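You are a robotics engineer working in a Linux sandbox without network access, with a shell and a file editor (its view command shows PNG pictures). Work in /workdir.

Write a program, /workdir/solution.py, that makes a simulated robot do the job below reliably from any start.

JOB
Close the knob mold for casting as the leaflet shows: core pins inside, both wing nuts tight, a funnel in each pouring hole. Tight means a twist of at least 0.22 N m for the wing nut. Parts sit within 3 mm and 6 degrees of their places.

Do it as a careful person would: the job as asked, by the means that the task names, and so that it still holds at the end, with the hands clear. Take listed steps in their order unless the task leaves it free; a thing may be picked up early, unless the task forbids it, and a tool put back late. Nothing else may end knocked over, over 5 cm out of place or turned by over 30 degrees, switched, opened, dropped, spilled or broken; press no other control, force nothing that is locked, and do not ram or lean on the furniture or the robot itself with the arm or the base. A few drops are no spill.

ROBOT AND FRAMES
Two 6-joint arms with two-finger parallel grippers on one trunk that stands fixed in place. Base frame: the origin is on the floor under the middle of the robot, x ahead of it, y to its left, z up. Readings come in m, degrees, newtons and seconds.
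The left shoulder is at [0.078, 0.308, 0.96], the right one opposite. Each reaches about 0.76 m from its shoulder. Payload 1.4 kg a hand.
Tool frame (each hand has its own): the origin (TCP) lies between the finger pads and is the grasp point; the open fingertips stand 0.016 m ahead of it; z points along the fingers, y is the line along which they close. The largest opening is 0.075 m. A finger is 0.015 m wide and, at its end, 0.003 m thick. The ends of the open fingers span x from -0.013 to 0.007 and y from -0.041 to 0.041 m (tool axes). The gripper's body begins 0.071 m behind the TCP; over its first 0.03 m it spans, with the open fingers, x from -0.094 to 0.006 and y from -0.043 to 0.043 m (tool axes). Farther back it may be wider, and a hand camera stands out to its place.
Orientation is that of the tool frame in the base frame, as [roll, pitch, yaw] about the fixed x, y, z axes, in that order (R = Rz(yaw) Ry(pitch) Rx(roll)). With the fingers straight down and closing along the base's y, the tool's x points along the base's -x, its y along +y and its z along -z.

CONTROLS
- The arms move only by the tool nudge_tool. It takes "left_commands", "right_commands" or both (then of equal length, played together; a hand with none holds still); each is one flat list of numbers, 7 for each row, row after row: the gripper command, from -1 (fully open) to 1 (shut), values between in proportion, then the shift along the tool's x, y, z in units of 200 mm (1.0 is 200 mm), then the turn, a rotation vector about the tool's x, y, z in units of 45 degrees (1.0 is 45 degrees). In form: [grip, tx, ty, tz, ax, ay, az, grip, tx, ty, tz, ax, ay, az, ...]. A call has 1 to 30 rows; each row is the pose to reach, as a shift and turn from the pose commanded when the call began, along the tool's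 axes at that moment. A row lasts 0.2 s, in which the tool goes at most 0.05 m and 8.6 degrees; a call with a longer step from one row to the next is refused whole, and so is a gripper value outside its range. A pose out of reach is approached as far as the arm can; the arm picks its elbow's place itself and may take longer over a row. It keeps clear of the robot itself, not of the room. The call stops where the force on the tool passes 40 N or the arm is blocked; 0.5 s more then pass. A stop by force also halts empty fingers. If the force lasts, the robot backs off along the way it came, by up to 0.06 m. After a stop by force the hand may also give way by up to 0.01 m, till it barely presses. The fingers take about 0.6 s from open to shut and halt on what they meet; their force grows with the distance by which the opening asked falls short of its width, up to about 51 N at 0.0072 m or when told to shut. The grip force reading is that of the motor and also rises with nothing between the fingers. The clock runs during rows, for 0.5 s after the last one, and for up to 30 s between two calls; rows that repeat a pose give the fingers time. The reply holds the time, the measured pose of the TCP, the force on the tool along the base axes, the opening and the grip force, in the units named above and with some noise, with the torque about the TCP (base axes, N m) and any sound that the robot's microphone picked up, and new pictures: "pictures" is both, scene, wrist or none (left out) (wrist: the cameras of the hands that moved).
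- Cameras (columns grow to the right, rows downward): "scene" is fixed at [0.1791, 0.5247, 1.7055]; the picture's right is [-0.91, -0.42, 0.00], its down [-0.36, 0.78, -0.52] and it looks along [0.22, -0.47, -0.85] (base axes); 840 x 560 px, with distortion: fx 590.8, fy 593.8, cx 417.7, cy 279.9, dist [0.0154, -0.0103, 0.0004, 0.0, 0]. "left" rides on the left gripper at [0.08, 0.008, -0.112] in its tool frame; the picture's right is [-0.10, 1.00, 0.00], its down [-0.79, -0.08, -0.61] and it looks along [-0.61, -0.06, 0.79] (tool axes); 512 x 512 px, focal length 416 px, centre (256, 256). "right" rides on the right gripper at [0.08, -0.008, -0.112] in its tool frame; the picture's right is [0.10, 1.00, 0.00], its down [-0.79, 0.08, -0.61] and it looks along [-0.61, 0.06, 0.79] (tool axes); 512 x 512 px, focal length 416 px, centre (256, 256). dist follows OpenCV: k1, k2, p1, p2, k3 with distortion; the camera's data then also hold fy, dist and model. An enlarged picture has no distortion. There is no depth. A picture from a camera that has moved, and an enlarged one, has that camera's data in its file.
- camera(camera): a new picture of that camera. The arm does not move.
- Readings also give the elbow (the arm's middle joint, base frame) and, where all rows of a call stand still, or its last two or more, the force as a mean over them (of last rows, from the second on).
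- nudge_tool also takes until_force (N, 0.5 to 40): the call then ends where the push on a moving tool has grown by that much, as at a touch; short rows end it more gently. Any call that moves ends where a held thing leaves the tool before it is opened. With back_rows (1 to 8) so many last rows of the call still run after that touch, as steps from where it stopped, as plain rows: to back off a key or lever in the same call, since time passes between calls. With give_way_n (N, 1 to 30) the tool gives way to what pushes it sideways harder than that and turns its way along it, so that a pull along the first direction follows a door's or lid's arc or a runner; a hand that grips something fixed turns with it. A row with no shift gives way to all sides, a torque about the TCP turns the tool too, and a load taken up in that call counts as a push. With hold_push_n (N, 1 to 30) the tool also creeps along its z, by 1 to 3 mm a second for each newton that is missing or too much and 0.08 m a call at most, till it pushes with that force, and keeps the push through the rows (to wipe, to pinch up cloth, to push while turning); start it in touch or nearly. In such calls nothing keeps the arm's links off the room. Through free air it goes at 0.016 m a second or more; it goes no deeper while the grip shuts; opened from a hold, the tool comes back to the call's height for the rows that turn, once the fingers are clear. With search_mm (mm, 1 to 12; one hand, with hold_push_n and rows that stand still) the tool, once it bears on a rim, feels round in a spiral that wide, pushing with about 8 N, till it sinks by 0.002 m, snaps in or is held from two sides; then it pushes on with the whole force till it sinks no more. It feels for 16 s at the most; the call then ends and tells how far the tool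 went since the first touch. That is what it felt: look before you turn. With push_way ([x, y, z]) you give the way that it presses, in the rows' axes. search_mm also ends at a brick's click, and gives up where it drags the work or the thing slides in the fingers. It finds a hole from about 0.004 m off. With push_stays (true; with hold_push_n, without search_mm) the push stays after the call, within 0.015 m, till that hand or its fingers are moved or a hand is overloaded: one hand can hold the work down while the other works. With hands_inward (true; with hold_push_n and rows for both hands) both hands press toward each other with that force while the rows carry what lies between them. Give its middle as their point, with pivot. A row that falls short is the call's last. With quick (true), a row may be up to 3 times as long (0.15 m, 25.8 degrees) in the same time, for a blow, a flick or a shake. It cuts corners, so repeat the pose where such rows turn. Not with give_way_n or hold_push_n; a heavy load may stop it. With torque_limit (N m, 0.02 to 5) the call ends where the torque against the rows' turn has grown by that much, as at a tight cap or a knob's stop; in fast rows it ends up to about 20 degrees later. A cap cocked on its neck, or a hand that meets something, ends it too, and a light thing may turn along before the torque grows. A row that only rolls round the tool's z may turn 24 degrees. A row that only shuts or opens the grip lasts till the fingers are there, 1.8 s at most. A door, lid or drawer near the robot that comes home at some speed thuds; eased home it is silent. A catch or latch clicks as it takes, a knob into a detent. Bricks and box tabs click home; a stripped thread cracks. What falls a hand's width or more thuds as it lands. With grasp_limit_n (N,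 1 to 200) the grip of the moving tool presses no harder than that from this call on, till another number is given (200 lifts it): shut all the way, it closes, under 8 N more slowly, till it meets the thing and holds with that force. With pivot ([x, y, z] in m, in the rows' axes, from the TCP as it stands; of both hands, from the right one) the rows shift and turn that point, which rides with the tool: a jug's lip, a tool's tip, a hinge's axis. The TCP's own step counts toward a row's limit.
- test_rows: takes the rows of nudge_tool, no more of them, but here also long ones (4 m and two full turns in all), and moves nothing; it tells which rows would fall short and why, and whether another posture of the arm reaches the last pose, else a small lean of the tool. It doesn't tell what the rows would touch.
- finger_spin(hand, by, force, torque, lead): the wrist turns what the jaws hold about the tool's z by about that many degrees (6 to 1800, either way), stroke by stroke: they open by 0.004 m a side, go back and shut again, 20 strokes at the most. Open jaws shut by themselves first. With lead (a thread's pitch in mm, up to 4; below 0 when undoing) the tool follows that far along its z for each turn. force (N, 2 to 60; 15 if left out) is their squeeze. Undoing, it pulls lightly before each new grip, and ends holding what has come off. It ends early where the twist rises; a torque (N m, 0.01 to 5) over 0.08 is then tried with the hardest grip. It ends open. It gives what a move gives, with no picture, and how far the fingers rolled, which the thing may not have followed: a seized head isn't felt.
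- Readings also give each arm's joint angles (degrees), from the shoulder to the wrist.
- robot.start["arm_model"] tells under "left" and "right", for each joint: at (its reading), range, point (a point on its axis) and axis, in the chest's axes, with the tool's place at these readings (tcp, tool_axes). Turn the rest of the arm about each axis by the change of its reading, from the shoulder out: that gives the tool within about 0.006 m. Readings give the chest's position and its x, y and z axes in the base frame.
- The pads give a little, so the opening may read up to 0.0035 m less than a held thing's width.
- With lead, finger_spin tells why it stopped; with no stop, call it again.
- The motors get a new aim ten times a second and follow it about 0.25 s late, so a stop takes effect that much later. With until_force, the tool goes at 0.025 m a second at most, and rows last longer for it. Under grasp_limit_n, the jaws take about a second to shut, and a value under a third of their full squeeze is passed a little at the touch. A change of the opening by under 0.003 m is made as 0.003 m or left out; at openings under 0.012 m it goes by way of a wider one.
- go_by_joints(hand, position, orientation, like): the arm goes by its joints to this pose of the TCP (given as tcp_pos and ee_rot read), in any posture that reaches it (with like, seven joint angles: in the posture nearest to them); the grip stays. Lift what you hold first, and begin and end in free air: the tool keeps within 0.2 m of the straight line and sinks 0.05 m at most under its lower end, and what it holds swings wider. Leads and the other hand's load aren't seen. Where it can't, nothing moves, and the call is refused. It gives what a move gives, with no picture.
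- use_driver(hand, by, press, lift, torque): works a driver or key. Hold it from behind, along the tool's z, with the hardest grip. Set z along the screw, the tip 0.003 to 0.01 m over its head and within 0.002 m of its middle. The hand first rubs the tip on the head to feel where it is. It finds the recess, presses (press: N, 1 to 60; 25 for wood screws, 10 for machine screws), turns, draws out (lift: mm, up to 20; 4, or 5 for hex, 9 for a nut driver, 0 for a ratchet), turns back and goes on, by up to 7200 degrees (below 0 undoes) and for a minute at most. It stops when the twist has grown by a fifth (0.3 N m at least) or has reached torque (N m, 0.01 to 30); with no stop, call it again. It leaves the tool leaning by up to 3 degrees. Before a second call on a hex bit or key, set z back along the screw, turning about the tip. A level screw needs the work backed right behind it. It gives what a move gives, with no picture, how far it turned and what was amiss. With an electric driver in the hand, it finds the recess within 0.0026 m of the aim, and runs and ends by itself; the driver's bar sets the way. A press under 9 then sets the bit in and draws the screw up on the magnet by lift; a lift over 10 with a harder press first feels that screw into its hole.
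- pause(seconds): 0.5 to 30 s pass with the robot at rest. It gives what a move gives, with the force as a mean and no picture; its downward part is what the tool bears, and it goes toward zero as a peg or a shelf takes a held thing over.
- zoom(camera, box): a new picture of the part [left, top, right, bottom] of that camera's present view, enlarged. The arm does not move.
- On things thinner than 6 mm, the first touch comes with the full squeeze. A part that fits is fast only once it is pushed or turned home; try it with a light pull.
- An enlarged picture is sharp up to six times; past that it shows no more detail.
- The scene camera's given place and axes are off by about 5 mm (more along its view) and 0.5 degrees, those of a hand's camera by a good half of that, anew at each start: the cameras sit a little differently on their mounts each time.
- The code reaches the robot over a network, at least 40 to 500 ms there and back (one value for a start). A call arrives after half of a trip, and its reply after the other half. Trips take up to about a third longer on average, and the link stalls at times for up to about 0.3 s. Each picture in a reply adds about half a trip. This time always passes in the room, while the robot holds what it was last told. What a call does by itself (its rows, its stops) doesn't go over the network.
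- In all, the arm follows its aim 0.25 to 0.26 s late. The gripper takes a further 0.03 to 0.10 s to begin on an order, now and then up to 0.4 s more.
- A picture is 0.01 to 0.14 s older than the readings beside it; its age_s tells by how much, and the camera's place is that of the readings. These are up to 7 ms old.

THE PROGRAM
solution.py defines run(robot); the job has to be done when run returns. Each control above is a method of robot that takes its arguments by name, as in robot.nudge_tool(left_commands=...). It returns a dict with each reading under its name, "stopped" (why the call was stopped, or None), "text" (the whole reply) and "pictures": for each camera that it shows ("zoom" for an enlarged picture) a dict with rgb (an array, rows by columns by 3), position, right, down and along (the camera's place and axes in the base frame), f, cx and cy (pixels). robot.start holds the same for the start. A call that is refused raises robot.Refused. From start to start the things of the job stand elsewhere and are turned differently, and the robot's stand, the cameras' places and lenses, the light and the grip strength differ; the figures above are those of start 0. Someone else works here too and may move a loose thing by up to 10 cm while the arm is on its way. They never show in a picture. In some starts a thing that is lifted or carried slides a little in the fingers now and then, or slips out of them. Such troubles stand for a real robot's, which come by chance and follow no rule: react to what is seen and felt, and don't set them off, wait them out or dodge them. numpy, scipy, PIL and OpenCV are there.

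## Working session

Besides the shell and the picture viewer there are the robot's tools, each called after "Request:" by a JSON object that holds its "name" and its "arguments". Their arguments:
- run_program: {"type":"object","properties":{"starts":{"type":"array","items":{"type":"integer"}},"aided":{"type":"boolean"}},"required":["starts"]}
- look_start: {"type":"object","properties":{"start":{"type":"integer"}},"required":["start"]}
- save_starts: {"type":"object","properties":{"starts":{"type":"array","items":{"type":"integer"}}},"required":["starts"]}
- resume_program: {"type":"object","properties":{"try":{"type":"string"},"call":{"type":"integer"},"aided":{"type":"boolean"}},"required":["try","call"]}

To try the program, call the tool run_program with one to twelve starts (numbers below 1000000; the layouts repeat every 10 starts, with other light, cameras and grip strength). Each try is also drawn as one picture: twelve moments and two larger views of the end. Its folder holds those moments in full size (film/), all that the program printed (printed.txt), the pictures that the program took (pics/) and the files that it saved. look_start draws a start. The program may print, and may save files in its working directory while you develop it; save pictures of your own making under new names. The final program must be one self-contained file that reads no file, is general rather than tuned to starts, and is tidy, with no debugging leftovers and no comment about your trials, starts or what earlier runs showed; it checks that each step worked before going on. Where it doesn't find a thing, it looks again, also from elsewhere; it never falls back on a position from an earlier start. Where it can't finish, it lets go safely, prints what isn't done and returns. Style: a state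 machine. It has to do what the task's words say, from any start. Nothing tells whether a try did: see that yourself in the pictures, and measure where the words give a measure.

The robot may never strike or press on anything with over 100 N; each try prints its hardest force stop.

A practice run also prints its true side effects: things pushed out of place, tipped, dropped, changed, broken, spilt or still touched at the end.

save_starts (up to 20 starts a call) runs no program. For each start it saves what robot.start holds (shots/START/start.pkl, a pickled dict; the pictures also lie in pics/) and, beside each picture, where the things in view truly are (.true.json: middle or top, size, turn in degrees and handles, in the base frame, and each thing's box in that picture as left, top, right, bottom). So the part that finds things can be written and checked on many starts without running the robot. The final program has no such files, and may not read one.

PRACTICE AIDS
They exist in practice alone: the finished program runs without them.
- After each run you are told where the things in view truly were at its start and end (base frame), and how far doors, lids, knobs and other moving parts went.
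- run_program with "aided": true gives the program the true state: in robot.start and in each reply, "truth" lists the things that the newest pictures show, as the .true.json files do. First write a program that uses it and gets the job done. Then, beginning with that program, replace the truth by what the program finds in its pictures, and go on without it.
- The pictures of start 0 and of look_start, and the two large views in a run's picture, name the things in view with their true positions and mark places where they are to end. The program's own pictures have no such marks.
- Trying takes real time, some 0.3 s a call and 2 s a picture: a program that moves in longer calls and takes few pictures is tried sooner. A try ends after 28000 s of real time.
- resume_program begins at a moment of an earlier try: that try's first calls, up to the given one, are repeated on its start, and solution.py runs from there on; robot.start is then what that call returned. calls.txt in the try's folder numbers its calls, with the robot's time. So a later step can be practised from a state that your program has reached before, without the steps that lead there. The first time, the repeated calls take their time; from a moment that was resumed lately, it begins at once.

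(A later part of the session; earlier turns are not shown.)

```bash
cd /workdir; cat src/k_cell.py
```

```text
# ---------------------------------------------------------------- the two arms at the table

def tool_turn(yaw, pitch=0.0, roll=0.0):
    """The tool pointing down, leant by pitch toward its camera's far side and by roll sideways."""
    return turn(EZ, yaw * DEG) @ turn(EY, -pitch * DEG) @ turn(EX, roll * DEG) @ turn(EY, np.pi)


def note(*words):
    pass


def trace(tag, view, items):
    pass


class Cell:
    """Both arms and all that is known to stand on the table; moves the arms clear of it."""

    def __init__(self, robot):
        self.robot = robot
        self.arms = [Arm(robot, hand) for hand in ('left', 'right')]
        self.base, self.board, self.leaflet = (Thing(kind, shift(0.38, 0.1, MAT_Z)) for kind in (BASE, BOARD, LEAFLET))
        self.things = [self.base, self.board, self.leaflet]
        self.place_board(self.board.pose)
        self.sightings = []
        self.working = set(self.arms)

    def relief(self, *without):
        held = [arm.load[0] for arm in self.arms if arm.load]
        return Relief([t for t in self.things if t not in without and t not in held], self.board.pose)

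    def screen(self, view, *without):
        """Note in a view which things may hide others."""
        view.screens = [screen for screen in view.screens if not isinstance(screen[0], Thing)] \
            + [(t, t.shape, t.pose, 0.7 * MM) for t in self.things if t not in (self.board, self.leaflet, *without)]
        return view

    # -- moving

    def route(self, arm, T, relief):
        """Joint angles that lead to a pose: up, across and down, no higher than need be."""
        points = gripper_points(round(arm.opening(), 3))[::2]
        if arm.load:
            thing, hold = arm.load
            points = np.vstack([points, apply(hold, thing.kind.corners), apply(hold, thing.kind.shape.edges[::3, :3])])
        start = arm.pose()
        low, high = arm.chain.range.T + ((4 * DEG,), (-4 * DEG,))
        best = None
        for lift in np.arange(0, 0.3, 0.025):
            level = min(start[2, 3], T[2, 3]) + lift
            a, b = (raised(P, max(0.0, level - P[2, 3])) for P in (start, T))
            up, down = np.clip(arm.line(start, a), low, high), np.clip(arm.line(T, b), low, high)
            count = int(np.abs(down[-1] - up[-1]).max() / (3 * DEG)) + 2
            bulge = np.sin(np.linspace(0, np.pi, count))[:, None].clip(0) ** 0.6 * (0, 1, -1.3, 0.3, 0, 0)
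            for stretch in np.arange(0, 41, 10) * DEG:
                across = np.clip(np.linspace(up[-1], down[-1], count) + stretch * bulge, low, high)
                poses = np.array([arm.pose(q) for q in across])
                clear = arm.chain.clearance(across, poses)
                if clear.min() >= min(0.1, clear[0], clear[-1]):
                    break
            least = relief.gaps(poses, points)[:, 2].min()
            if best is None or least > best[0]:
                best = least, [*up[:-1], *across[::2], *down[::-1], arm.joints(T)]
            if least > 15 * MM:
                break
        return best[1]

    def travel(self, arm, T, relief=None):
        for other in self.working - {arm}:
            self.park(other)
        self.working.add(arm)
        return arm.play(arm.lead(self.route(arm, T, relief or self.relief())))

    def park(self, arm):
        foot = arm.chain.foot
        y = np.clip(self.board.pose[1, 3] + 0.45 * np.sign(foot[1]), foot[1] - 0.15, foot[1] + 0.15)
        out = unit((0.19, y - foot[1], 0))
        T = shift(*(foot[:2] + 0.23 * out[:2]), 0.97) @ tool_turn(heading(out) / DEG)
        arm.play(arm.lead(self.route(arm, T, self.relief())))
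        self.working.discard(arm)

    # -- looking

    def outlooks(self, arm, target, distances, relief, pixel=(0, -0.2)):
        """Poses of the tool from which its camera has a point in view."""
        way = arm.mount[:3, :3] @ unit((*pixel, 1))
        poses = np.array([shift(*target) @ tool_turn(yaw, pitch, roll) @ shift(*-(arm.mount[:3, 3] + distance * way))
                          for yaw in range(-180, 180, 20) for pitch in range(-30, 31, 15) for roll in (-25, 0, 25)
                          for distance in distances])
        poses = poses[arm.room(poses) > 8 * DEG]
        points = gripper_points(0.075)[::2]
        return poses[relief.gaps(poses, points)[:, 2] > 30 * MM]

    def sight_base(self, view, starts, radius):
        """The base's pose as one picture has it, or None."""
        fits = []
        for _ in range(2):
            fits += [fit_pose([view], BASE.shape, T, spread(15, 4), 6 * MM)
                     for _, T in search_pose(view, BASE.shape, starts, radius, level=False, keep=4)]
            fit = max(fits, key=lambda f: f.support * min(f.count, 350), default=None)
            note('sight', fit and (round(fit.support, 2), fit.count))
            if fit is None or fit.support > 0.85:
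                break
            starts, radius = [fit.pose @ turn(EZ, angle * DEG) for angle in range(-6, 7, 2)], 0.02
        return fit.pose if fit and fit.support > 0.72 and fit.count > 200 else None

    def place_board(self, T):
        """Note where the board lies, and keep clear of the leaflet that leans behind it."""
        self.board.pose = frame(rot(EZ * wrap(heading(T[:3, 0]), np.pi)), (*T[:2, 3], MAT_Z))
        self.leaflet.pose = self.board.pose @ shift(0.205, 0, TABLE_Z - MAT_Z)

    def find_base(self, x, y):
        """Look for the base around a spot of the table."""
        relief = self.relief()
        relief.floor(0.88)
        arm = self.overlook(np.array([x, y, MAT_Z]), relief, 0.37)
        if arm is None:
            return False
        view = arm.picture()
        starts = [shift(x + dx, y + dy, MAT_Z) @ turn(EZ, yaw * DEG)
                  for dx, dy in product(np.arange(-0.14, 0.15, 0.07), repeat=2) for yaw in range(0, 180, 8)]
        T = self.sight_base(view, starts, 0.045)
        if T is None:
            return False
        self.sightings = [(arm, arm.read(), inv(view.pose) @ T)]
        self.base.pose, _ = calibrate(self.arms, self.sightings, frame(levelled(T)[:3, :3], (*T[:2, 3], MAT_Z)))
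        self.place_board(self.base.pose @ turn(EZ, np.pi / 2))
        return True

    def learn(self, arm):
        """Learn where an arm and its camera truly are from pictures of the base."""
        relief = self.relief()
        relief.floor(0.86)
        poses = self.outlooks(arm, self.base.middle(), (0.26, 0.34), relief)
        joints = arm.joints(poses)
        apart = np.full(len(poses), np.inf)
        views, mount, good = [], arm.mount, 0
        choice = np.abs(joints - np.median(joints, 0)).sum(1).argmin()
        while good < 7 and len(views) < good + 4:
            apart = np.minimum(apart, np.linalg.norm((joints - joints[choice]) * (2, 2, 1.5, 1, 1, 0.6), axis=1))
            self.travel(arm, poses[choice], relief)
            views.append(arm.picture())
            turns = [self.base.pose @ turn(EZ, angle * DEG) for angle in range(-8, 9, 2)]
            T = self.sight_base(views[-1], turns, 0.05 if good < 2 else 0.025)
            if T is not None:
                self.sightings.append((arm, arm.read(), inv(views[-1].pose) @ T))
                self.base.pose, misses = calibrate(self.arms, self.sightings, self.base.pose)
                good = sum(miss < 2 and by is arm for miss, (by, _, _) in zip(misses, self.sightings))
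            choice = apart.argmax()
        for view in views:
            view.pose, view.screens = mount, []
        fit = max((fit_pose(views, finger_lines(arm.opening()), shift(*start), spread(3, 0.3), 5 * MM, None, np.eye(4))
                   for start in 4 * MM * np.vstack([np.eye(3), -np.eye(3)])), key=lambda f: f.support)
        arm.mount = shift(*-fit.pose[:3, 3]) @ mount
        self.base.pose, misses = calibrate(self.arms, self.sightings, self.base.pose)
        note(arm.hand, 'mount', fit.support, gap(fit.pose, np.eye(4)), (arm.errors[:6] / DEG).round(1).tolist(), arm.errors[6:], misses.round(1).tolist())
        return good >= 4

    def overlook(self, target, relief, distance=0.3, avoid=()):
        """Bring a camera over a point, as steeply as may be but not from the directions to avoid; returns its arm."""
        options = []
        for arm in self.arms:
            poses = self.outlooks(arm, target, (distance,), relief)
            rays = unit((poses @ arm.mount)[:, :3, 3] - target)
            cost = np.arccos(rays[:, 2]) + 0.3 * np.arccos(-poses[:, 2, 2]) + 0.15 * (arm not in self.working) \
                + 0.05 * np.abs(arm.joints(poses) - arm.read()).sum(1) + 2 * np.maximum(20 * DEG - arm.room(poses), 0)
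            for eye in avoid:
                cost += 2 * np.maximum(35 * DEG - np.arccos(np.clip(rays @ unit(eye - target), -1, 1)), 0)
            if len(poses):
                options.append((cost.min(), arm, poses[cost.argmin()]))
        if not options:
            return None
        _, arm, T = min(options, key=lambda option: option[0])
        self.travel(arm, T, relief)
        return arm

    def spot(self, arm, thing, radius):
        """Look at a resting thing from where the hand is, and note where it lies."""
        view = self.screen(arm.picture(thing.corners(radius)))
        kind, middle = thing.kind, thing.middle()
        turns = [0] if kind.round and tilt(thing.pose) < 15 * DEG else (0, -5, 5, -10, 10)
        if kind is NUT:
            turns = range(0, 360, 10)
        poses = [shift(*middle) @ turn(EZ, angle * DEG) @ shift(*-middle) @ thing.pose for angle in turns]
        if kind is NUT:
            poses = [shift(*middle[:2], MAT_Z) @ turn(EZ, a * DEG) @ kind.grounded(b) for a in turns for b in (0, 90, 117)]
        fits = [fit_pose([view], kind.shape, T, spread((20, 20, 1.0), 8 if kind is NUT else (0.7, 0.7, 10)), 3 * MM, own=thing)
                for _, T in search_pose(view, kind.shape, poses, radius, own=thing, keep=2)]
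        fit = max(fits, key=lambda f: f.support, default=None)
        if fit:
            note('spot', kind.name, fit.support, fit.count, gap(fit.pose, thing.pose))
            trace('spot', view, [(kind.shape, fit.pose)])
        if fit is None or fit.support < 0.5:
            return False
        thing.pose = fit.pose
        return True

    def seated(self, *kinds):
        return [thing for thing in self.things if thing.seat is not None and thing.kind in kinds]

    def mold(self):
        """The base and all that keeps still on it, as one shape."""
        shape = Shape().join(BASE.shape, np.eye(4))
        for thing in self.seated(PINK, PIN, TEAL, PLATE, FUNNEL):
            shape.join(thing.kind.shape, thing.seat)
        return shape

    def move_base(self, T):
        self.base.pose = T
        for thing in self.seated(*PARTS):
            thing.pose = T @ thing.seat

    def spot_mold(self, views, radius=0.0, doubt=5.0):
        """Measure where the mold stands."""
        shape, start = self.mold(), self.base.pose
        for view in views:
            self.screen(view, self.base, *self.seated(PINK, PIN, TEAL, PLATE, FUNNEL))
        starts = [start]
        if radius:
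            turns = [start @ turn(EZ, angle * DEG) for angle in range(-6, 7, 2)]
            starts = [T for _, T in search_pose(views[0], shape, turns, radius, keep=2)]
        prior = spread(doubt * np.array([1, 1, 0.6]), doubt * np.array([0.2, 0.2, 0.6]))
        fit = best_of(fit_pose(views, shape, T, prior, min(3, 1 + doubt) * MM) for T in starts)
        (fit.support < 0.75 or fit.count < 150 or norm(gap(fit.pose, start)[:3]) > 2.5 * MM) and note('mold', fit.support, fit.count, gap(fit.pose, start))
        if fit.support > 0.55:
            self.move_base(fit.pose)
        for view in views:
            self.screen(view)
        return fit.support > 0.55

    def spot_load(self, arm, view, fresh=False):
        """Measure how the thing in the fingers sits. Its distance is the least sure, so that is kept unless it slid."""
        thing, hold = arm.load
        tool = arm.pose()
        before = thing.pose = tool @ hold
        if thing.kind in (PINK, TEAL):
            thing.shape = thing.kind.shape.squeezed(min(1.0, (arm.opening() + 0.2 * MM) / (56 * MM)))
        prior = spread((3, 1.5, 3), (3, 5, 3), tool[:3, :3])
        fit = fit_pose([view], thing.shape, before, prior, 2 * MM, thing)
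        for pitches, rolls in ((range(-8, 9, 4), [0]), (range(-60, 61, 6), range(-18, 19, 6))):
            if fit.support < 0.75 or fresh and len(rolls) == 1:
                poses = [tool @ turn(EY, a * DEG) @ turn(EX, b * DEG) @ hold for a in pitches for b in rolls]
                found = search_pose(view, thing.shape, poses, 8 * MM, thing, level=False, keep=3)
                fit = best_of([fit, *(fit_pose([view], thing.shape, T, prior, 3 * MM, thing) for _, T in found)])
        step = gap(fit.pose, before)
        slid = np.linalg.norm(view.project(apply(fit.pose, thing.kind.corners))
                              - view.project(apply(before, thing.kind.corners)), axis=1).mean() / view.scale(thing.middle())
        (slid > 0.5 * MM or fit.support < 0.75) and note('load', fit.support, fit.count, slid / MM, np.r_[step[:3] @ tool[:3, :3], step[3:] @ tool[:3, :3]])
        if fit.support < 0.45:
            return False
        if fresh or slid > 0.5 * MM or not thing.kind.small:
            ray = unit(thing.middle() - view.pose[:3, 3])
            deeper = ray * np.dot(apply(fit.pose, thing.kind.middle) - thing.middle(), ray)
            thing.pose = shift(*(-0.5 * deeper * (thing.kind.small and slid < 2.5 * MM))) @ fit.pose
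            arm.load = thing, inv(tool) @ thing.pose
        return True
```

```bash
cd /workdir; cat src/n_bench.py src/p_nuts.py
```

```text
# ---------------------------------------------------------------- handling the parts

def upright(kind, T, goal):
    """The pose at a goal that is turned least from T, among those that look the same."""
    if kind.round or kind is NUT:
        return frame(aligning(T[:3, 2], goal[:3, 2]) @ T[:3, :3], goal[:3, 3])
    return min(goal @ kind.twins, key=lambda G: norm(gap(G, T)[3:]))


def flat(T):
    """Where a pose lies and how it is turned, seen from above."""
    return frame(rot(EZ * wrap(heading(T[:3, 0]), np.pi)), (*T[:2, 3], 0))


class Insertion:
    """The steps by which a held part is put into its seat."""

    STUD = stud_shape()

    def __init__(self, bench, leg):
        self.bench, self.arm, self.turned = bench, leg.arm, leg.end
        self.kind = leg.arm.load[0].kind
        self.seat = min(bench.free_seats(self.kind), key=lambda S: norm(gap(bench.base.pose @ S, leg.end)[:2]))
        self.entry = self.kind.entry
        self.sides = self.arm.sides(self.tool(self.entry))

    def place(self, height):
        return upright(self.kind, self.turned, self.bench.base.pose @ self.seat) @ shift(z=height)

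    def tool(self, height):
        return self.place(height) @ inv(self.arm.load[1])

    def miss(self):
        return gap(self.arm.pose() @ self.arm.load[1], self.place(0))

    def survey(self):
        """See the seat past the held part, from near by."""
        bench, arm, T = self.bench, self.arm, self.tool(self.entry)
        if self.kind.small:
            there = raised(T, 32 * MM)
        else:
            rise = MAT_Z + 0.125 - self.place(self.entry)[2, 3]
            there = max((shift(*(T[:3, 1] * side + rise * EZ)) @ T for side in (-0.05, 0.05)), key=arm.room)
        bench.travel(arm, raised(there, 0.012))
        arm.stroke(there, self.sides, 12 * MM)
        bench.look(arm, True)
        if self.kind is NUT:
            self.spot_stud()
        if min(arm.room(self.tool(0)), arm.room(self.tool(self.entry + 20 * MM))) < 0:
            raise Setback(f'the {self.kind.name} has turned in the fingers')
        if not self.kind.small:
            bench.travel(arm, self.tool(self.entry + 25 * MM))
        arm.droop_gain[:] = 0.8

    def spot_stud(self):
        """The plate has play on the studs, so the stud itself is measured."""
        bench = self.bench
        foot = bench.base.pose @ shift(*self.seat[:2, 3])
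        view = bench.screen(self.arm.picture(apply(foot, [(x, x, 0.083 + z) for x in (-0.02, 0.02) for z in (-0.02, 0.02)])), bench.base)
        fit = best_of(fit_pose([view], self.STUD, foot @ shift(x, y), spread((1, 1, 0.01), 0.01), MM, None, foot)
                      for x, y in product((-0.7 * MM, 0, 0.7 * MM), repeat=2))
        note('stud', fit.support, fit.count, gap(fit.pose, foot))
        trace('stud', view, [(self.STUD, fit.pose), (bench.mold(), bench.base.pose)])
        if fit.support > 0.5 and norm(gap(fit.pose, foot)[:2]) < 2 * MM:
            self.seat = shift(*(inv(bench.base.pose) @ fit.pose)[:2, 3], self.seat[2, 3])

    def gauge(self):
        """Touch the rim on purpose: that tells how far from the camera the part is held."""
        arm = self.arm
        arm.stroke(self.tool(self.entry - 5 * MM) @ shift(y=5 * MM), self.sides, 25 * MM, free=False)
        view = self.bench.look(arm)
        note('gauge', self.miss(), arm.value('ft_force').tolist())
        thing, hold = arm.load
        ray = unit(thing.pose[:3, 3] - view.pose[:3, 3])
        deeper = np.clip(self.miss()[2] - self.entry, -4 * MM, 4 * MM) / -ray[2]
        arm.load = thing, inv(arm.pose()) @ shift(*(deeper * ray)) @ arm.pose() @ hold

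    def hover(self):
        """Come down to just over the entry, till that repeats well."""
        for count in range(4):
            self.arm.stroke(self.tool(self.entry + 3 * MM), self.sides)
            self.bench.look(self.arm)
            note('hover', self.miss())
            if norm(self.miss()[:2]) < (0.9 if count else 0.5) * MM:
                break

    def enter(self):
        """Lower the part into its guide, feeling for that if need be. Tells whether it is in."""
        arm = self.arm
        aim, inside = self.entry - np.array((9, 4.2) if self.entry > 8 * MM else (6, 2.2)) * MM
        arm.stroke(self.tool(aim), self.sides, self.entry + 20 * MM - aim, free=False)
        note('down', self.miss(), arm.value('ft_force').tolist())
        if self.miss()[2] > inside - 1.2 * MM:
            self.bench.look(arm)
            note('seen', self.miss())
        if self.miss()[2] > inside:
            arm.feel()
            self.bench.look(arm)
            note('felt', self.miss(), arm.value('ft_force').tolist())
        return self.miss()[2] <= inside

    def press(self):
        """Push the part home; the plate is let go just short, with the fingertips clear of the half beneath it."""
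        end = 3 * MM if self.kind is PLATE else -7 * MM
        self.arm.glide(shift(*self.miss()[:2]) @ self.tool(end), 5 * MM, free=False)
        note('seat', self.miss(), self.arm.value('ft_force').tolist())


class Bench(Cell):
    """Taking parts up, carrying them and putting them in."""

    def free_seats(self, kind):
        """The empty places for a kind of part, lined up with the parts that it has to fit."""
        under = {thing.kind: flat(thing.seat) for thing in self.seated(PINK, TEAL, PLATE)}
        first, second, share = {PIN: (PINK, PINK, 0), TEAL: (PINK, PINK, 0), PLATE: (BASE, TEAL, 0.4),
                                FUNNEL: (PLATE, TEAL, 0.3)}.get(kind, (BASE, BASE, 0))
        a, b = under.get(first, np.eye(4)), under.get(second, np.eye(4))
        return [moved(a, share * gap(b, a)) @ seat for seat in kind.seats
                if all(norm(gap(seat, thing.seat)[:2]) > 0.01 for thing in self.seated(kind))]

    def plan(self, thing, relief, grasps, outset):
        kind = thing.kind
        twins = PIN.twins if kind is NUT else kind.twins
        poses = [self.base.pose @ seat @ twin for seat in self.free_seats(kind) for twin in twins]
        goal = Station(self.arms, relief, grasps, poses, slack=(12 if kind is PLATE else 4) * MM)
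        leg = plan_carry(self.arms, relief, kind, grasps, outset, goal)
        leg and note('plan', kind.name, leg.arm.hand, leg.cost, leg.final, 'w', leg.grasp.width, 'lean put', 180 - tilt(leg.end @ leg.grasp.pose) / DEG, 'part tilt', tilt(leg.end) / DEG)
        return leg

    def plan_taking(self, thing):
        """The first leg for a resting thing, and the thing's pose as that leg's grasp sees it."""
        relief, grasps = self.relief(thing), thing.kind.grasps
        lift = relief.lift(thing)
        source = Station(self.arms, relief, grasps, equals(thing.kind, raised(thing.pose, lift)))
        leg = self.plan(thing, relief, grasps, source.costs)
        if leg is None:
            raise Setback(f'no way to take the {thing.kind.name}')
        return leg, raised(source.parts[self.arms.index(leg.arm), grasps.index(leg.grasp)], -lift)

    def plan_onward(self, leg, final):
        """The leg for a thing as it truly sits in the fingers."""
        thing, hold = leg.arm.load
        grasps = [*thing.kind.grasps, Grasp(inv(hold), leg.grasp.width, leg.grasp.opening, 0, final and leg.grasp.final)]
        outset = np.full((2, len(grasps)), np.inf)
        outset[self.arms.index(leg.arm), -1] = 0
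        return self.plan(thing, self.relief(), grasps, outset)

    # -- taking up and letting go

    def approach(self, thing, leg, pose):
        """Go over a thing and look at it. Returns where to close the fingers, or None if the plan no longer fits."""
        arm, kind = leg.arm, thing.kind
        arm.grip = 1 - 2 * leg.grasp.opening / 0.075
        self.travel(arm, raised(pose @ leg.grasp.pose, 0.05))
        if not self.spot(arm, thing, 0.015):
            self.things.remove(thing)
            raise Setback(f'the {kind.name} is not where it was')
        now = min(equals(kind, thing.pose), key=lambda P: norm(gap(P, pose)[3:]))
        if kind.round and tilt(thing.pose) < 25 * DEG:
            now = upright(kind, pose, thing.pose)
        change = gap(now @ shift(*kind.middle), pose @ shift(*kind.middle))
        note('approach', change, 'lean', 180 - tilt(now @ leg.grasp.pose) / DEG)
        if norm(change[:2]) > 12 * MM or norm(change[3:]) > 10 * DEG or arm.room(now @ leg.grasp.pose) < DEG:
            return None
        thing.pose = now if kind.round else min(thing.pose @ kind.twins, key=lambda P: norm(gap(P, now)[3:]))
        return now @ leg.grasp.pose

    def take(self, thing, leg, T):
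        arm = leg.arm
        arm.glide(raised(T, 0.03))
        arm.reach(T, 1.5 * MM, 2)
        arm.set_opening(0)
        note('closed', arm.opening(), arm.value('finger_force'), gap(arm.pose(), T))
        if not -4.5 * MM < arm.opening() - leg.grasp.width < 4 * MM:
            arm.set_opening(max(leg.grasp.opening, arm.opening() + 6 * MM))
            arm.glide(raised(arm.pose(), 0.05))
            raise Setback(f'the fingers missed the {thing.kind.name}')
        hold = inv(arm.pose()) @ thing.pose
        hold[1, 3] -= (inv(arm.pose()) @ T)[1, 3]
        arm.load = thing, hold
        arm.droop_gain[:] = 0.8
        arm.glide(raised(arm.pose(), 0.05))
        thing.pose = arm.pose() @ hold
        view = self.screen(arm.picture(thing.corners(8 * MM)))
        seen = self.spot_load(arm, view, True)
        trace('load', view, [(thing.shape, thing.pose)])
        if not seen:
            raise Setback(f'the {thing.kind.name} sits oddly in the fingers')

    def release(self, arm, opening):
        thing, hold = arm.load
        thing.pose, thing.shape, arm.load = arm.pose() @ hold, thing.kind.shape, None
        arm.play([arm.read()], free=False)
        arm.set_opening(opening)
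        arm.droop_gain[:] = 0.8
        arm.glide(raised(arm.pose(), 0.045))

    def put_down(self, leg):
        """Set the held thing on the mat, to be taken up anew."""
        arm = leg.arm
        thing, hold = arm.load
        T = leg.end @ inv(hold)
        self.travel(arm, raised(T, 0.03))
        arm.glide(raised(T, 0.008))
        arm.glide(raised(T, -0.004), 4 * MM, free=False)
        note('relay', gap(arm.pose(), T), arm.value('ft_force').tolist())
        self.release(arm, leg.grasp.opening)
        if tilt(thing.pose) < 40 * DEG:
            thing.pose = frame(levelled(thing.pose)[:3, :3], (*thing.pose[:2, 3], MAT_Z))
        if not self.spot(arm, thing, 0.02):
            self.things.remove(thing)

    # -- putting in

    def look(self, arm, afresh=False):
        """Measure the held thing and the mold in the same pictures."""
        thing, hold = arm.load
        thing.pose = arm.pose() @ hold
        views = [self.screen(arm.picture())]
        if thing.kind.small:
            views.append(self.screen(arm.picture(thing.corners(14 * MM))))
        if not self.spot_load(arm, views[-1]):
            raise Setback(f'the {thing.kind.name} sits oddly in the fingers')
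        seen = not afresh and self.spot_mold(views, 0, 1) or self.spot_mold(views, 0.015)
        trace('look', views[-1], [(thing.shape, thing.pose), (self.mold(), self.base.pose)])
        if not seen and (afresh or thing.kind.small):
            raise Setback('the mold is not where it was')
        return views[-1]

    def insert(self, leg):
        """Bring the held thing over its seat, lower it into its guide and press it home. Returns that seat."""
        job = Insertion(self, leg)
        for attempt in range(4):
            job.survey()
            if job.kind is NUT:
                job.gauge()
            job.hover()
            if job.enter():
                job.press()
                self.release(leg.arm, leg.grasp.opening)
                return inv(self.base.pose) @ job.place(0)
            leg.arm.glide(raised(leg.arm.pose(), 0.02), 8 * MM)
        raise Setback(f'the {job.kind.name} does not go in')

    def check_seat(self, arm, thing, seat):
        """Look at a thing that was let go at a seat, and note it as seated if it is."""
        kind = thing.kind
        thing.seat, thing.pose = seat, self.base.pose @ seat
        views = [arm.picture()] + ([arm.picture(thing.corners(0.02))] if kind.small else [])
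        self.spot_mold(views, 0.006)
        thing.seat = None
        self.spot_mold(views, 0, 1)
        place = thing.pose = self.base.pose @ seat
        found = search_pose(views[-1], kind.shape, [place], 6 * MM, thing, level=False)
        prior = spread((1, 1, 2), (3, 3, 3)) if kind.small else spread(2, 2)
        fit = best_of(fit_pose(views[-1:], kind.shape, T, prior, 3 * MM, thing, place) for T in [place, *(T for _, T in found)])
        off = inv(place) @ fit.pose
        note('PLACED', kind.name, fit.support, fit.count, gap(off, np.eye(4)))
        trace('placed', views[-1], [(kind.shape, fit.pose), (self.mold(), self.base.pose)])
        if fit.support < 0.55:
            self.things.remove(thing)
            raise Setback(f'the {kind.name} did not stay in its place')
        if norm(off[:2, 3]) > 3.5 * MM or off[2, 3] > 3 * MM or tilt(off) > (6 if kind.small else 1.5) * DEG:
            thing.pose = fit.pose
            raise Setback(f'the {kind.name} does not sit right')
        thing.seat = seat if kind.small else seat @ flat(off)
        thing.pose = self.base.pose @ thing.seat


# ---------------------------------------------------------------- turning the wing nuts

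class Fitter(Bench):
    """Turns a nut with both fingertips, a little apart, against its wings: half a turn to a stroke."""

    ROLLS = np.arange(105, -106, -15)
    PITCH = 1.25 * MM
    LOWEST = PLATE.seats[0][2, 3] + PLATE_TOP * MM
    TWIST = 0.4         # N m over the friction of wrist and fingertips; 0.22 counts as tight

    def circuit(self, arm, nut, height):
        """Poses for one stroke with the fingertips at a height, each leaning outward as far as the arm needs; None if it can't."""
        centre = apply(self.base.pose, (*nut.seat[:2, 3], height))
        out = unit((centre - arm.chain.foot) * (1, 1, 0))
        poses = np.array([[shift(*centre) @ turn(np.cross(out, EZ), lean * DEG) @ tool_turn(heading(out) / DEG + roll)
                           @ shift(3 * MM, 0, -15 * MM) for lean in range(0, 37, 2)] for roll in self.ROLLS])
        able = np.minimum(arm.room(poses), arm.room(raised(poses, 0.02)) + 2 * DEG) > 4 * DEG
        return poses[np.arange(len(poses)), able.argmax(1)] if able.any(1).all() else None

    def visit(self, nut):
        """Bring the better placed hand over a nut, and measure the nut's height and the way its wings point."""
        options = [(arm, self.circuit(arm, nut, nut.seat[2, 3] + 8 * MM)) for arm in self.arms]
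        options = [(arm, poses) for arm, poses in options if poses is not None]
        if not options:
            raise Setback('a wing nut is out of reach')
        arm, poses = min(options, key=lambda option: norm(nut.pose[:2, 3] - option[0].chain.foot[:2])
                         - 0.05 * (option[0] in self.working))
        arm.grip = 1 - 2 * 0.026 / 0.075
        self.travel(arm, raised(poses[len(poses) // 2], 0.03))
        self.spot_nut(arm, nut)
        return arm

    def spot_nut(self, arm, nut):
        """Measure a nut on its stud; returns how far it has been screwed on since it was last seen, within half a turn."""
        views = [arm.picture()]
        if not self.spot_mold(views, 0.02):
            raise Setback('the mold is not where it was')
        views.append(arm.picture(nut.corners(14 * MM)))
        self.spot_mold(views, 0, 1)
        found = search_pose(views[1], NUT.shape, [nut.pose @ turn(EZ, a * DEG) for a in range(0, 180, 8)], 4 * MM, nut, keep=3)
        fit = best_of(fit_pose(views[1:], NUT.shape, T, spread((1, 1, 1), (1, 1, 8)), 2.5 * MM, nut) for _, T in found)
        on_base = inv(self.base.pose) @ fit.pose
        ray = on_base[:3, 3] - apply(inv(self.base.pose), views[1].pose[:3, 3])
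        height = on_base[2, 3] + ray[2] * np.dot(nut.seat[:2, 3] - on_base[:2, 3], ray[:2]) / max(ray[:2] @ ray[:2], 1e-3)
        note('nut', fit.support, (on_base[:3, 3] / MM).round(1).tolist(), height / MM, heading(on_base[:3, 0]) / DEG)
        trace('nut', views[1], [(NUT.shape, fit.pose), (self.mold(), self.base.pose)])
        if fit.support < 0.45:
            self.things.remove(nut)
            raise Setback('a wing nut has left its stud')
        turned = wrap(heading(nut.seat[:3, 0]) - heading(on_base[:3, 0]), np.pi)
        nut.seat = frame(flat(on_base)[:3, :3], (*nut.seat[:2, 3], np.clip(height, self.LOWEST, NUT.seats[0][2, 3])))
        nut.pose = self.base.pose @ nut.seat
        return turned

    def engage(self, arm, nut, height):
        """Set the fingertips down behind the wings. Returns the poses of this stroke."""
        poses = self.circuit(arm, nut, height)
        behind = [(heading(T[:3, 1]) - heading(nut.pose[:3, 0])) % np.pi for T in poses]
        poses = poses[next(i for i, angle in enumerate(behind) if 68 * DEG < angle < 112 * DEG):]
        self.travel(arm, raised(poses[0], nut.seat[2, 3] + 0.03 - height))
        arm.glide(poses[0], 12 * MM)
        return poses

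    def run_down(self, arm, nut, strokes):
        """Turn a free-running nut by so many strokes."""
        height = nut.seat[2, 3] + 8 * MM
        poses = self.engage(arm, nut, height)
        for count in range(1, strokes + 1):
            stopped = arm.play(arm.lead(arm.joints(poses[1:])), free=False, quick=True, torque_limit=0.2)
            note('stroke', count, arm.value('wrist_torque').tolist(), stopped)
            if stopped or count == strokes:
                break
            last, poses = poses[-1], self.circuit(arm, nut, height - count * self.PITCH / 2)
            back = [last @ turn(EZ, -15 * DEG), *raised(poses[-2::-2], 0.023), raised(poses[0], 0.023)]
            arm.play(arm.lead(arm.joints(np.array(back))), quick=True)
            arm.glide(poses[0], 12 * MM)
        self.disengage(arm)

    def tighten(self, arm, nut):
        """One stroke in small steps, with the fingertips bearing on the plate: that closes the mold and keeps it
        from sliding. Tells whether the nut came to withstand the twist."""
        poses = self.engage(arm, nut, self.LOWEST + 3 * MM)
        arm.set_opening(0.021)
        path = [moved(a, gap(b, a) * i / 6) for a, b in zip(poses, poses[1:]) for i in range(6)]
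        twists, at, drag, log = [], 0, 0.0, []
        while at < len(path):
            arm.bear(path[at] @ shift(-drag), 11)
            drag = np.clip(drag + 0.6 * apply(inv(path[at]) @ arm.pose(), (0, 0, 0.015))[0], -0.012, 0.012)
            twists.append(arm.value('wrist_torque')[2])
            log.append('%.2f/%.0f/%.0f/%.0f' % (twists[-1], arm.value('finger_force'), arm.value('ft_force')[2], drag / MM))
            gained = twists[-1] - np.median(twists[1:4] or twists)
            if gained > self.TWIST or np.sum(np.array(twists) > self.TWIST) > 8:
                break
            at += 3 if gained < 0.1 else 1
        note('twists', *log, gap(arm.pose(), path[min(at, len(path) - 1)]))
        self.disengage(arm)
        return gained > self.TWIST

    @staticmethod
    def disengage(arm):
        """Take the fingers off the wings and lift them clear."""
        eased = arm.pose() @ turn(EZ, -18 * DEG)
        for _ in range(3):
            if not arm.play(arm.lead(arm.joints(np.array([eased, raised(eased, 0.015), raised(eased, 0.035)]))), free=False):
                break
```

```bash
cd /workdir; cat devkit.py mlib.py m8.py m9lib.py m9.py m10.py; cat replay.py lg.sh lgs.sh
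```

```text
# ---- development only
import pickle
from PIL import Image
np.set_printoptions(precision=2, suppress=True, linewidth=200)
_T = {'n': 0, 'robot': None, 'calls': 0, 'clock': 0}
def _f(w):
    if isinstance(w, np.ndarray) and w.shape == (6,) and np.abs(w).max() < 3.2 and np.abs(w[:3]).max() < 0.12: return str(np.r_[w[:3] / MM, w[3:] / DEG].round(1))
    if isinstance(w, (float, np.floating)): return '%.3g' % w
    return str(w)
def note(*words):
    with open('log.txt', 'a') as f: f.write('[%d %.0fs] ' % (_T['calls'], _T['clock']) + ' '.join(' '.join(_f(w) for w in words).split()).replace('[ ', '[') + '\n')
def trace(tag, view, items):
    img = view.rgb.copy()
    for k, (shape, T) in enumerate(items):
        keep = view.screens; view.screens = [s for s in keep if not isinstance(s[0], Thing)]
        W = apply(T, view.visible(shape, T)[0]); view.screens = keep
        for u, v in view.project(W): cv2.circle(img, (int(u * 16), int(v * 16)), 13, [(255, 0, 0), (0, 255, 0), (255, 255, 0), (0, 0, 255), (255, 0, 255), (0, 255, 255)][k % 6], -1, cv2.LINE_AA, 4)
    _T['n'] += 1
    Image.fromarray(img).save('t%04d_%03d_%s.jpg' % (_T['calls'], _T['n'], tag), quality=88)
class Spy:
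    def __init__(s, robot): s.r = robot; s.start = robot.start; s.Refused = robot.Refused; s.truth = robot.start.get('truth'); _T['robot'] = s; record('start', {}, robot.start)
    def __getattr__(s, name):
        def call(**k):
            r = getattr(s.r, name)(**k); _T['calls'] += 1; _T['clock'] = r.get('clock', _T['clock']); s.last = r
            if r.get('truth'): s.truth = r['truth']
            record(name, k, r)
            extra = [l for l in r['text'].split('\n') if not any(l.startswith(p) for p in ('clock', 'left_', 'right_', 'chest', 'head pan', 'left joints', 'right joints', 'stops so far'))] if name not in ('camera', 'zoom') else []
            if r.get('stopped') or extra: note('   <%s>' % name, {a: b for a, b in k.items() if 'commands' not in a}, ' / '.join(extra)[:300])
            return r
        return call
KN = {'pink mold half': PINK, 'teal mold half': TEAL, 'clamp plate': PLATE, 'core pin': PIN, 'small funnel': FUNNEL, 'wing nut': NUT, 'clamp base': BASE}
def thing_of(e):
    k = KN[e['name']]; T = turn(EZ, e['yaw'] * DEG) @ turn(EX, e['tilt'] * DEG); T[:3, 3] = np.array(e['centre']) - T[:3, :3] @ k.middle; return Thing(k, T)
def from_truth(cell, L):
    b = [e for e in L if 'base' in e['name']][0]['centre']
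    cell.board = Thing(BOARD, shift(b[0] + 0.01, b[1], MAT_Z))
    cell.things = [thing_of(e) for e in L if e['name'] in KN] + [cell.board, Thing(LEAFLET, shift(b[0] + 0.22, b[1], TABLE_Z))]
    cell.base = [t for t in cell.things if t.kind is BASE][0]; cell.base.pose[2, 3] = MAT_Z
def truth_of(name):
    return [(np.array(e['centre']) / MM).round(1).tolist() + [e.get('yaw'), e.get('tilt')] for e in _T['robot'].truth if name in e['name']]
def saved_layout():
    import os, re
    return pickle.load(open('/workdir/layouts.pkl', 'rb'))[int(re.search(r'start(\d+)', os.getcwd()).group(1)) % 10]
def record(name, k, r):
    if _T.get('replay'): return
    r = dict(r); r['pictures'] = {c: {**p, 'rgb': cv2.imencode('.png', np.ascontiguousarray(p['rgb']), [cv2.IMWRITE_PNG_COMPRESSION, 1])[1]} for c, p in (r.get('pictures') or {}).items()}
    with open('tape.pkl', 'ab') as f: pickle.dump((name, k, r), f)
def save(cell,tag):
    st={'arms':[{k:v for k,v in a.__dict__.items() if k in('errors','mount','aim','friction','droop','droop_gain','grip')} for a in cell.arms],
        'load':[(cell.things.index(a.load[0]),a.load[1]) if a.load else None for a in cell.arms],'working':[a in cell.working for a in cell.arms],
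        'things':[(t.kind.name,t.pose,t.seat) for t in cell.things],'calls':_T['calls'],'start':{k:v for k,v in cell.robot.start.items()}}
    pickle.dump(st,open(f'state_{tag}.pkl','wb')); tag[1:].isdigit() or note('SAVED',tag)
def restore(robot,path):
    st=pickle.load(open(path,'rb')); now=robot.start; robot.start=st['start']; cell=globals().get('Job',globals().get('Bench',Cell))(robot); cell.things=[]
    K={k.name:k for k in (PINK,TEAL,PLATE,PIN,FUNNEL,NUT,BASE,BOARD,LEAFLET)}
    for n,p,s in st['things']: t=Thing(K[n],p); t.seat=s; cell.things.append(t)
    cell.base=[t for t in cell.things if t.kind is BASE][0]; cell.board=[t for t in cell.things if t.kind is BOARD][0]
    cell.leaflet=[t for t in cell.things if t.kind is LEAFLET][0]
    for a,d,l in zip(cell.arms,st['arms'],st['load']): a.__dict__.update(d); a.reply=now; a.load=(cell.things[l[0]],l[1]) if l else None
    cell.working={a for a,w in zip(cell.arms,st['working']) if w}; _T['calls']=st['calls']
    return cell
def run(robot):
    robot=Spy(robot); cell=Cell(robot)
    for x,y in ((0.43,0.1),(0.5,0.0),(0.38,0.2)):
        if cell.find_base(x,y): break
    note('base',cell.base.pose[:3,3].round(3).tolist(),heading(cell.base.pose[:3,0])/DEG,truth_of('base'))
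    for arm in cell.arms: cell.learn(arm)
    note('base',cell.base.pose[:3,3].round(4).tolist(),heading(cell.base.pose[:3,0])/DEG,truth_of('base'))
    cell.place_board(cell.base.pose@turn(EZ,np.pi/2)); rel=cell.relief(); rel.floor(0.84)
    for y,x in ((-.27,-.09),(-.27,.09),(-.09,.09),(-.09,-.09),(.09,-.09),(.09,.09),(.27,.09),(.27,-.09)):
        p=apply(cell.board.pose,(x,y,0)); arm=cell.overlook(p,rel); v=arm.picture(); note('sweep',arm.hand,np.arccos(unit(v.pose[:3,3]-p)[2])/DEG)
    save(cell,'cal')
def refind(cell,k):
    cell.robot.camera(camera='scene')
    c=[thing_of(e) for e in cell.robot.truth if KN.get(e['name']) is k]
    c=[x for x in c if all(norm(x.middle()-o.middle())>0.03 for o in cell.things if o.kind is k)]
    cell.things+=c[:1]; note('refound by truth',len(c))
def do(cell,k):
    for n in range(12):
        if not cell.free_seats(k): return
        try:
            loose=[t for t in cell.things if t.kind is k and t.seat is None]
            if not loose: refind(cell,k); continue
            t=loose[0]; leg,pose=cell.plan_taking(t); T=cell.approach(t,leg,pose)
            if T is None: continue
            cell.take(t,leg,T); leg=cell.plan_onward(leg,True)
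            if not leg.final: cell.put_down(leg); continue
            seat=cell.insert(leg); cell.check_seat(leg.arm,t,seat); note(truth_of(k.name.split()[-1])); save(cell,'%s%d'%(k.name.split()[-1],len(cell.seated(k))))
        except Setback as e:
            note('SETBACK',e)
            if any(a.load for a in cell.arms): raise
def st(cell,arm,tag):
    cell.robot.camera(camera=arm.hand)
    n=[e for e in cell.robot.truth if e['name'] in('wing nut','clamp plate','clamp base')]
    note(tag,[(round(e['centre'][2]*1000),e['yaw'],e['tilt']) for e in n])
Job=Fitter
def run(robot):
    robot=Spy(robot); cell=restore(robot,'/workdir/runs/022_start27/state_clamp.pkl')
    for t in cell.seated(PINK,TEAL,PLATE): t.seat=t.kind.seats[0]@shift(-0.0007,0)
    cell.move_base(cell.base.pose)
    do(cell,NUT)
    for nut in cell.seated(NUT):
        arm=cell.visit(nut)
        for i in range(3):
            n=int((nut.seat[2,3]-0.0775)/0.000625)
            if n<1: break
            r=cell.run_down(arm,nut,min(n,6)); cell.spot_nut(arm,nut); st(cell,arm,'st')
            if r: break
    save(cell,'down')
Job=Fitter
def tighten_all(cell):
    nuts=cell.seated(NUT)[::-1]; held=False
    for n in range(16):
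        nut=nuts[n%2]; arm=cell.visit(nut)
        ok=cell.tighten(arm,nut); turned=cell.spot_nut(arm,nut); st(cell,arm,'st'); note(arm.hand,'ok',ok,'turned',turned/DEG,truth_of('base'))
        if held and ok and abs(turned)<8*DEG: break
        held=ok
    save(cell,'tight')
def run(robot):
    robot=Spy(robot); cell=restore(robot,'/workdir/runs/029_start27/state_down.pkl')
    tighten_all(cell)
    do(cell,FUNNEL)
"""python3 replay.py runs/NNN_startS [lastcall]: run the present solution.py on the recorded replies; output in /workdir/rp/..."""
import sys,os,pickle,shutil,cv2,runpy
def tape(run):
    with open(f'{run}/tape.pkl','rb') as f:
        while True:
            try: name,k,r=pickle.load(f)
            except EOFError: return
            for p in r['pictures'].values(): p['rgb']=cv2.imdecode(p['rgb'],-1)
            yield name,k,r
class End(BaseException): pass
class Robot:
    class Refused(Exception): pass
    def __init__(s,run,last): s.t=tape(run); s.start=next(s.t)[2]; s.n=0; s.last=last
    def __getattr__(s,name):
        def call(**k):
            s.n+=1; e=next(s.t,None)
            if e is None or s.n>s.last: raise End('end')
            if e[0]!=name and {e[0],name}!={'zoom','camera'}: raise End(f'diverged at {s.n}: {e[0]} vs {name}')
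            r=e[2]
            if e[0]!=name: p=list(r['pictures'].values())[0]; r['pictures']={'zoom':p,k['camera']:p}
            return r
        return call
if __name__=='__main__':
    run=os.path.abspath(sys.argv[1]); out='/workdir/rp/'+os.path.basename(run)
    shutil.rmtree(out,ignore_errors=True); os.makedirs(out); os.chdir(out)
    g=runpy.run_path('/workdir/solution.py'); g['_T']['replay']=True
    try: g['run'](Robot(run,int(sys.argv[2]) if len(sys.argv)>2 else 1e9))
    except End as e: print(e)
#!/bin/bash
# last run's log
d=$(ls -d /workdir/runs/* | tail -${2:-1} | head -1); echo $d; cut -c1-${1:-230} $d/log.txt
#!/bin/bash
# logs of the last batch: lgs.sh grep-pattern [width]
n=$(ls /workdir/runs | tail -1 | cut -c1-3); for d in /workdir/runs/${n}_*; do echo "== $(basename $d)"; grep -E "$1" $d/log.txt | cut -c1-${2:-200}; done
```

```bash
cd /workdir; ls runs | tail -12; ls runs/034*/ | head -30; cut -c1-420 runs/034*/log.txt | head -70; ls runs/034*/*.py 2>/dev/null
```

```text
027_start47
027_start48
027_start49
028_start27
029_start27
030_start27
031_start27
032_start27
033_start27
034_start27
035_start27
036_start27
calls.txt
film
film.png
log.txt
pics
printed.txt
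solution.py
t0508_001_nut.jpg
t0546_002_nut.jpg
t0571_003_nut.jpg
t0595_004_nut.jpg
t0619_005_nut.jpg
t0641_006_nut.jpg
tape.pkl
[507 974s] mold 0.755 589 [0.9 1.4 -2.7 -0.1 -1.7 -0. ]
[508 974s] nut 0.72 [-81.7, 1.0, 75.5] -55.2
[512 984s] down [-1.3 0.2 10.4 -0.1 0.4 0.1] [-1.1, 0.6, 9.2]
[539 1011s] left 12 116:0.06/0/9 110:0.08/0/8 104:0.00/0/7 98:0.04/0/7 92:0.10/0/6 87:0.08/1/10 81:0.09/1/8 75:0.07/0/7 69:0.08/0/7 63:0.09/0/9 57:0.06/0/9 51:0.15/0/8 48:0.08/0/8 42:0.06/0/10 36:0.09/0/9 30:0.09/0/10 24:0.13/0/9 18:0.12/0/10 12:0.11/0/10 6:0.08/0/10 0:0.12/0/9 -5:0.15/1/5 -8:0.09/1/9 -15:0.10/1/10 -21:0.11/1/6 -25:0.29/5/11 -28:0.44/9/10 [1.9 12.5 11. 2.9 -1.2 3.2]
[540 1012s] <nudge_tool> {} stopped in row 4 (left hand): the held thing left the tool; the commanded pose is now the measured one
[542 1013s] st [(823, -95.0, 0), (839, -76.0, 0), (839, 34.0, 0), (795, -95.0, 0)]
[546 1025s] mold 0.735 954 [-0. -0.1 0. 0. 0.1 0. ]
[546 1025s] nut 0.608 [82.6, 0.8, 75.0] 129
[550 1032s] down [-1. 0.7 11.2 -0. 0. 0.1] [2.0, 1.9, 7.6]
[563 1046s] <nudge_tool> {} stopped in row 1 (right hand): the held thing left the tool; the commanded pose is now the measured one
[566 1049s] <nudge_tool> {} stopped in row 1 (right hand): the held thing left the tool; the commanded pose is now the measured one
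[566 1049s] right 12 122:0.09/0/9 116:0.13/0/10 111:0.04/0/9 105:0.07/0/6 99:0.11/0/8 93:0.12/2/4 87:0.13/1/9 81:0.11/0/4 75:0.11/2/8 69:0.13/1/4 63:0.14/3/3 57:0.11/1/9 52:0.07/2/0S 45:0.10/4/4 39:0.13/2/8 34:0.02/3/0S [2.2 -2. 11.4 -0. -0.2 1.8]
[568 1051s] st [(823, -95.0, 0), (839, -76.0, 0), (839, -25.0, 0), (795, -95.0, 0)]
[571 1056s] mold 0.718 961 [-0.1 0.3 -0.4 0.1 0.1 -0. ]
[571 1056s] nut 0.656 [82.6, 0.7, 78.1] 70.3
[575 1068s] down [1.4 -1. 37.1 -0.4 -1. -0.1] [-3.1, 0.4, 19.5]
[589 1082s] right 40 -133:0.06/2/15 -139:0.09/1/15 -145:0.13/1/14 -151:0.09/1/14 -156:0.12/1/14 -162:0.16/1/14 -165:0.13/0/15 -171:0.12/0/14 -177:0.17/1/15 -180:0.20/0/16 177:0.18/0/15 175:0.30/2/14 173:0.47/6/16 171:0.56/10/15 [0.4 -12.8 37.8 -2.7 -1.1 3.4]
[591 1084s] st [(823, -95.0, 0), (839, -76.0, 0), (839, -64.0, 0), (795, -95.0, 0)]
[594 1095s] mold 0.836 631 [1.4 -0.2 -2.3 0.7 -0.2 -0.6]
[595 1095s] nut 0.685 [-81.7, 1.0, 74.2] 18.5
[599 1105s] down [-0.4 2.2 35. 0.5 -0.2 -0.2] [0.0, -0.8, 24.7]
[612 1118s] left 40 11:0.11/1/23 5:0.12/2/24 0:0.19/2/24 -3:0.16/2/25 -7:0.18/1/24 -9:0.26/3/25 -12:0.27/2/25 -14:0.30/3/25 -18:0.26/3/26 -20:0.29/5/26 -23:0.41/9/27 -26:0.42/12/26 -28:0.60/14/28 [-1.1 -4.1 34.9 -1. -1.1 3.1]
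[613 1120s] <nudge_tool> {} stopped in row 5 (left hand): the held thing left the tool; the commanded pose is now the measured one
[615 1121s] st [(823, -95.0, 0), (839, -76.0, 0), (839, -64.0, 0), (795, -95.0, 0)]
[618 1133s] mold 0.887 630 [-1.2 0.4 2.5 -0.6 0.4 0.5]
[619 1133s] nut 0.686 [82.6, 0.8, 76.1] -149
[623 1143s] down [-1.8 -1.8 -2.4 -0.2 0.2 -0. ] [-0.2, -0.7, 0.5]
[634 1154s] right -3 -148:0.03/0/0 -153:0.07/0/-0 -159:0.03/0/1 -165:0.07/0/-1 -171:0.04/0/0 -177:0.05/0/1 177:0.09/0/-0 172:0.22/5/1 170:0.32/7/1 167:0.44/12/1 165:0.57/15/-1 [-4. 0.3 -2.9 -0.6 0.4 4.1]
[635 1156s] <nudge_tool> {} stopped in row 5 (right hand): the held thing left the tool; the commanded pose is now the measured one
[637 1158s] st [(823, -96.0, 0), (839, -77.0, 0), (839, -65.0, 0), (795, -96.0, 0)]
[640 1168s] mold 0.934 605 [-0.1 -0.2 -2.5 0.5 -0. -1.4]
[641 1168s] nut 0.682 [-81.7, 1.0, 74.4] 19.8
[645 1178s] down [-2. 1.8 -0.2 0.4 0.5 -0.3] [3.2, -1.0, -1.2]
[654 1187s] left -3 11:0.04/0/1 5:0.06/0/-1 -1:0.00/0/-1 -7:0.07/0/1 -13:0.08/0/-1 -18:0.14/3/-0 -23:0.43/12/-0 -26:0.44/12/-1 -30:0.41/10/0 [2.9 -3.1 -0.4 -1.2 -0.6 1. ]
[655 1188s] <nudge_tool> {} stopped in row 4 (left hand): the held thing left the tool; the commanded pose is now the measured one
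[657 1190s] st [(823, -104.0, 0), (839, -85.0, 0), (839, -71.0, 0), (795, -104.0, 0)]
runs/034_start27/solution.py
```

```bash
cd /workdir; sed -n '/^def run(robot)/,$p' runs/034_start27/solution.py | tail -30; grep -n "def press_turn" -A40 runs/034_start27/solution.py | head -60; awk '/^Job=/{f=1} f' runs/034_start27/solution.py | head -50
```

```text
def run(robot):
    robot=Spy(robot); cell=restore(robot,'/workdir/runs/032_start27/state_tight.pkl')
    nuts=sorted(cell.seated(NUT),key=lambda n:-n.pose[1,3]); L,R=cell.arms
    for nut,arm,d in((nuts[0],L,12),(nuts[1],R,12),(nuts[1],R,40),(nuts[0],L,40),(nuts[1],R,-3),(nuts[0],L,-3)):
        press_turn(cell,arm,nut,d)
1851:def press_turn(cell,arm,nut,depth,top=0.55):
1852-    arm.grip=1-2*.026/.075; cell.travel(arm,raised(cell.circuit(arm,nut,nut.seat[2,3])[7],.03)); cell.spot_nut(arm,nut)
1853-    poses=cell.circuit(arm,nut,0.0767-8*MM)
1854-    behind=[(heading(T[:3,1])-heading(nut.pose[:3,0]))%np.pi for T in poses]
1855-    poses=poses[next(i for i,a in enumerate(behind) if 72*DEG<a<108*DEG):]
1856-    cell.travel(arm,raised(poses[0],.03)); arm.glide(raised(poses[0],.003),12*MM); arm.set_opening(.021)
1857-    poses=raised(poses,-depth*MM); arm.glide(poses[0],8*MM,free=False); note('down',gap(arm.pose(),poses[0]),arm.value('ft_force').tolist())
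1858-    path=[moved(a,gap(b,a)*i/5) for a,b in zip(poses,poses[1:]) for i in range(5)]; log=[]; mz=0; at=2
1859-    while at<len(path)-2:
1860-        at+=2 if mz<0.15 else 1; T=path[at]
1861-        s=arm.play(arm.lead([arm.joints(T)]),free=False); mz=arm.value('wrist_torque')[2]
1862-        log.append('%.0f:%.2f/%.0f/%.0f%s'%(heading(arm.pose()[:3,1])/DEG,mz,arm.value('finger_force'),arm.value('ft_force')[2],'S' if s else ''))
1863-        if mz>top: break
1864-    note(arm.hand,depth,' '.join(log),gap(arm.pose(),T))
1865-    cell.disengage(arm); st(cell,arm,'st')
1866-def run(robot):
1867-    robot=Spy(robot); cell=restore(robot,'/workdir/runs/032_start27/state_tight.pkl')
1868-    nuts=sorted(cell.seated(NUT),key=lambda n:-n.pose[1,3]); L,R=cell.arms
1869-    for nut,arm,d in((nuts[0],L,12),(nuts[1],R,12),(nuts[1],R,40),(nuts[0],L,40),(nuts[1],R,-3),(nuts[0],L,-3)):
1870-        press_turn(cell,arm,nut,d)
Job=Fitter
def press_turn(cell,arm,nut,depth,top=0.55):
    arm.grip=1-2*.026/.075; cell.travel(arm,raised(cell.circuit(arm,nut,nut.seat[2,3])[7],.03)); cell.spot_nut(arm,nut)
    poses=cell.circuit(arm,nut,0.0767-8*MM)
    behind=[(heading(T[:3,1])-heading(nut.pose[:3,0]))%np.pi for T in poses]
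    poses=poses[next(i for i,a in enumerate(behind) if 72*DEG<a<108*DEG):]
    cell.travel(arm,raised(poses[0],.03)); arm.glide(raised(poses[0],.003),12*MM); arm.set_opening(.021)
    poses=raised(poses,-depth*MM); arm.glide(poses[0],8*MM,free=False); note('down',gap(arm.pose(),poses[0]),arm.value('ft_force').tolist())
    path=[moved(a,gap(b,a)*i/5) for a,b in zip(poses,poses[1:]) for i in range(5)]; log=[]; mz=0; at=2
    while at<len(path)-2:
        at+=2 if mz<0.15 else 1; T=path[at]
        s=arm.play(arm.lead([arm.joints(T)]),free=False); mz=arm.value('wrist_torque')[2]
        log.append('%.0f:%.2f/%.0f/%.0f%s'%(heading(arm.pose()[:3,1])/DEG,mz,arm.value('finger_force'),arm.value('ft_force')[2],'S' if s else ''))
        if mz>top: break
    note(arm.hand,depth,' '.join(log),gap(arm.pose(),T))
    cell.disengage(arm); st(cell,arm,'st')
def run(robot):
    robot=Spy(robot); cell=restore(robot,'/workdir/runs/032_start27/state_tight.pkl')
    nuts=sorted(cell.seated(NUT),key=lambda n:-n.pose[1,3]); L,R=cell.arms
    for nut,arm,d in((nuts[0],L,12),(nuts[1],R,12),(nuts[1],R,40),(nuts[0],L,40),(nuts[1],R,-3),(nuts[0],L,-3)):
        press_turn(cell,arm,nut,d)
```

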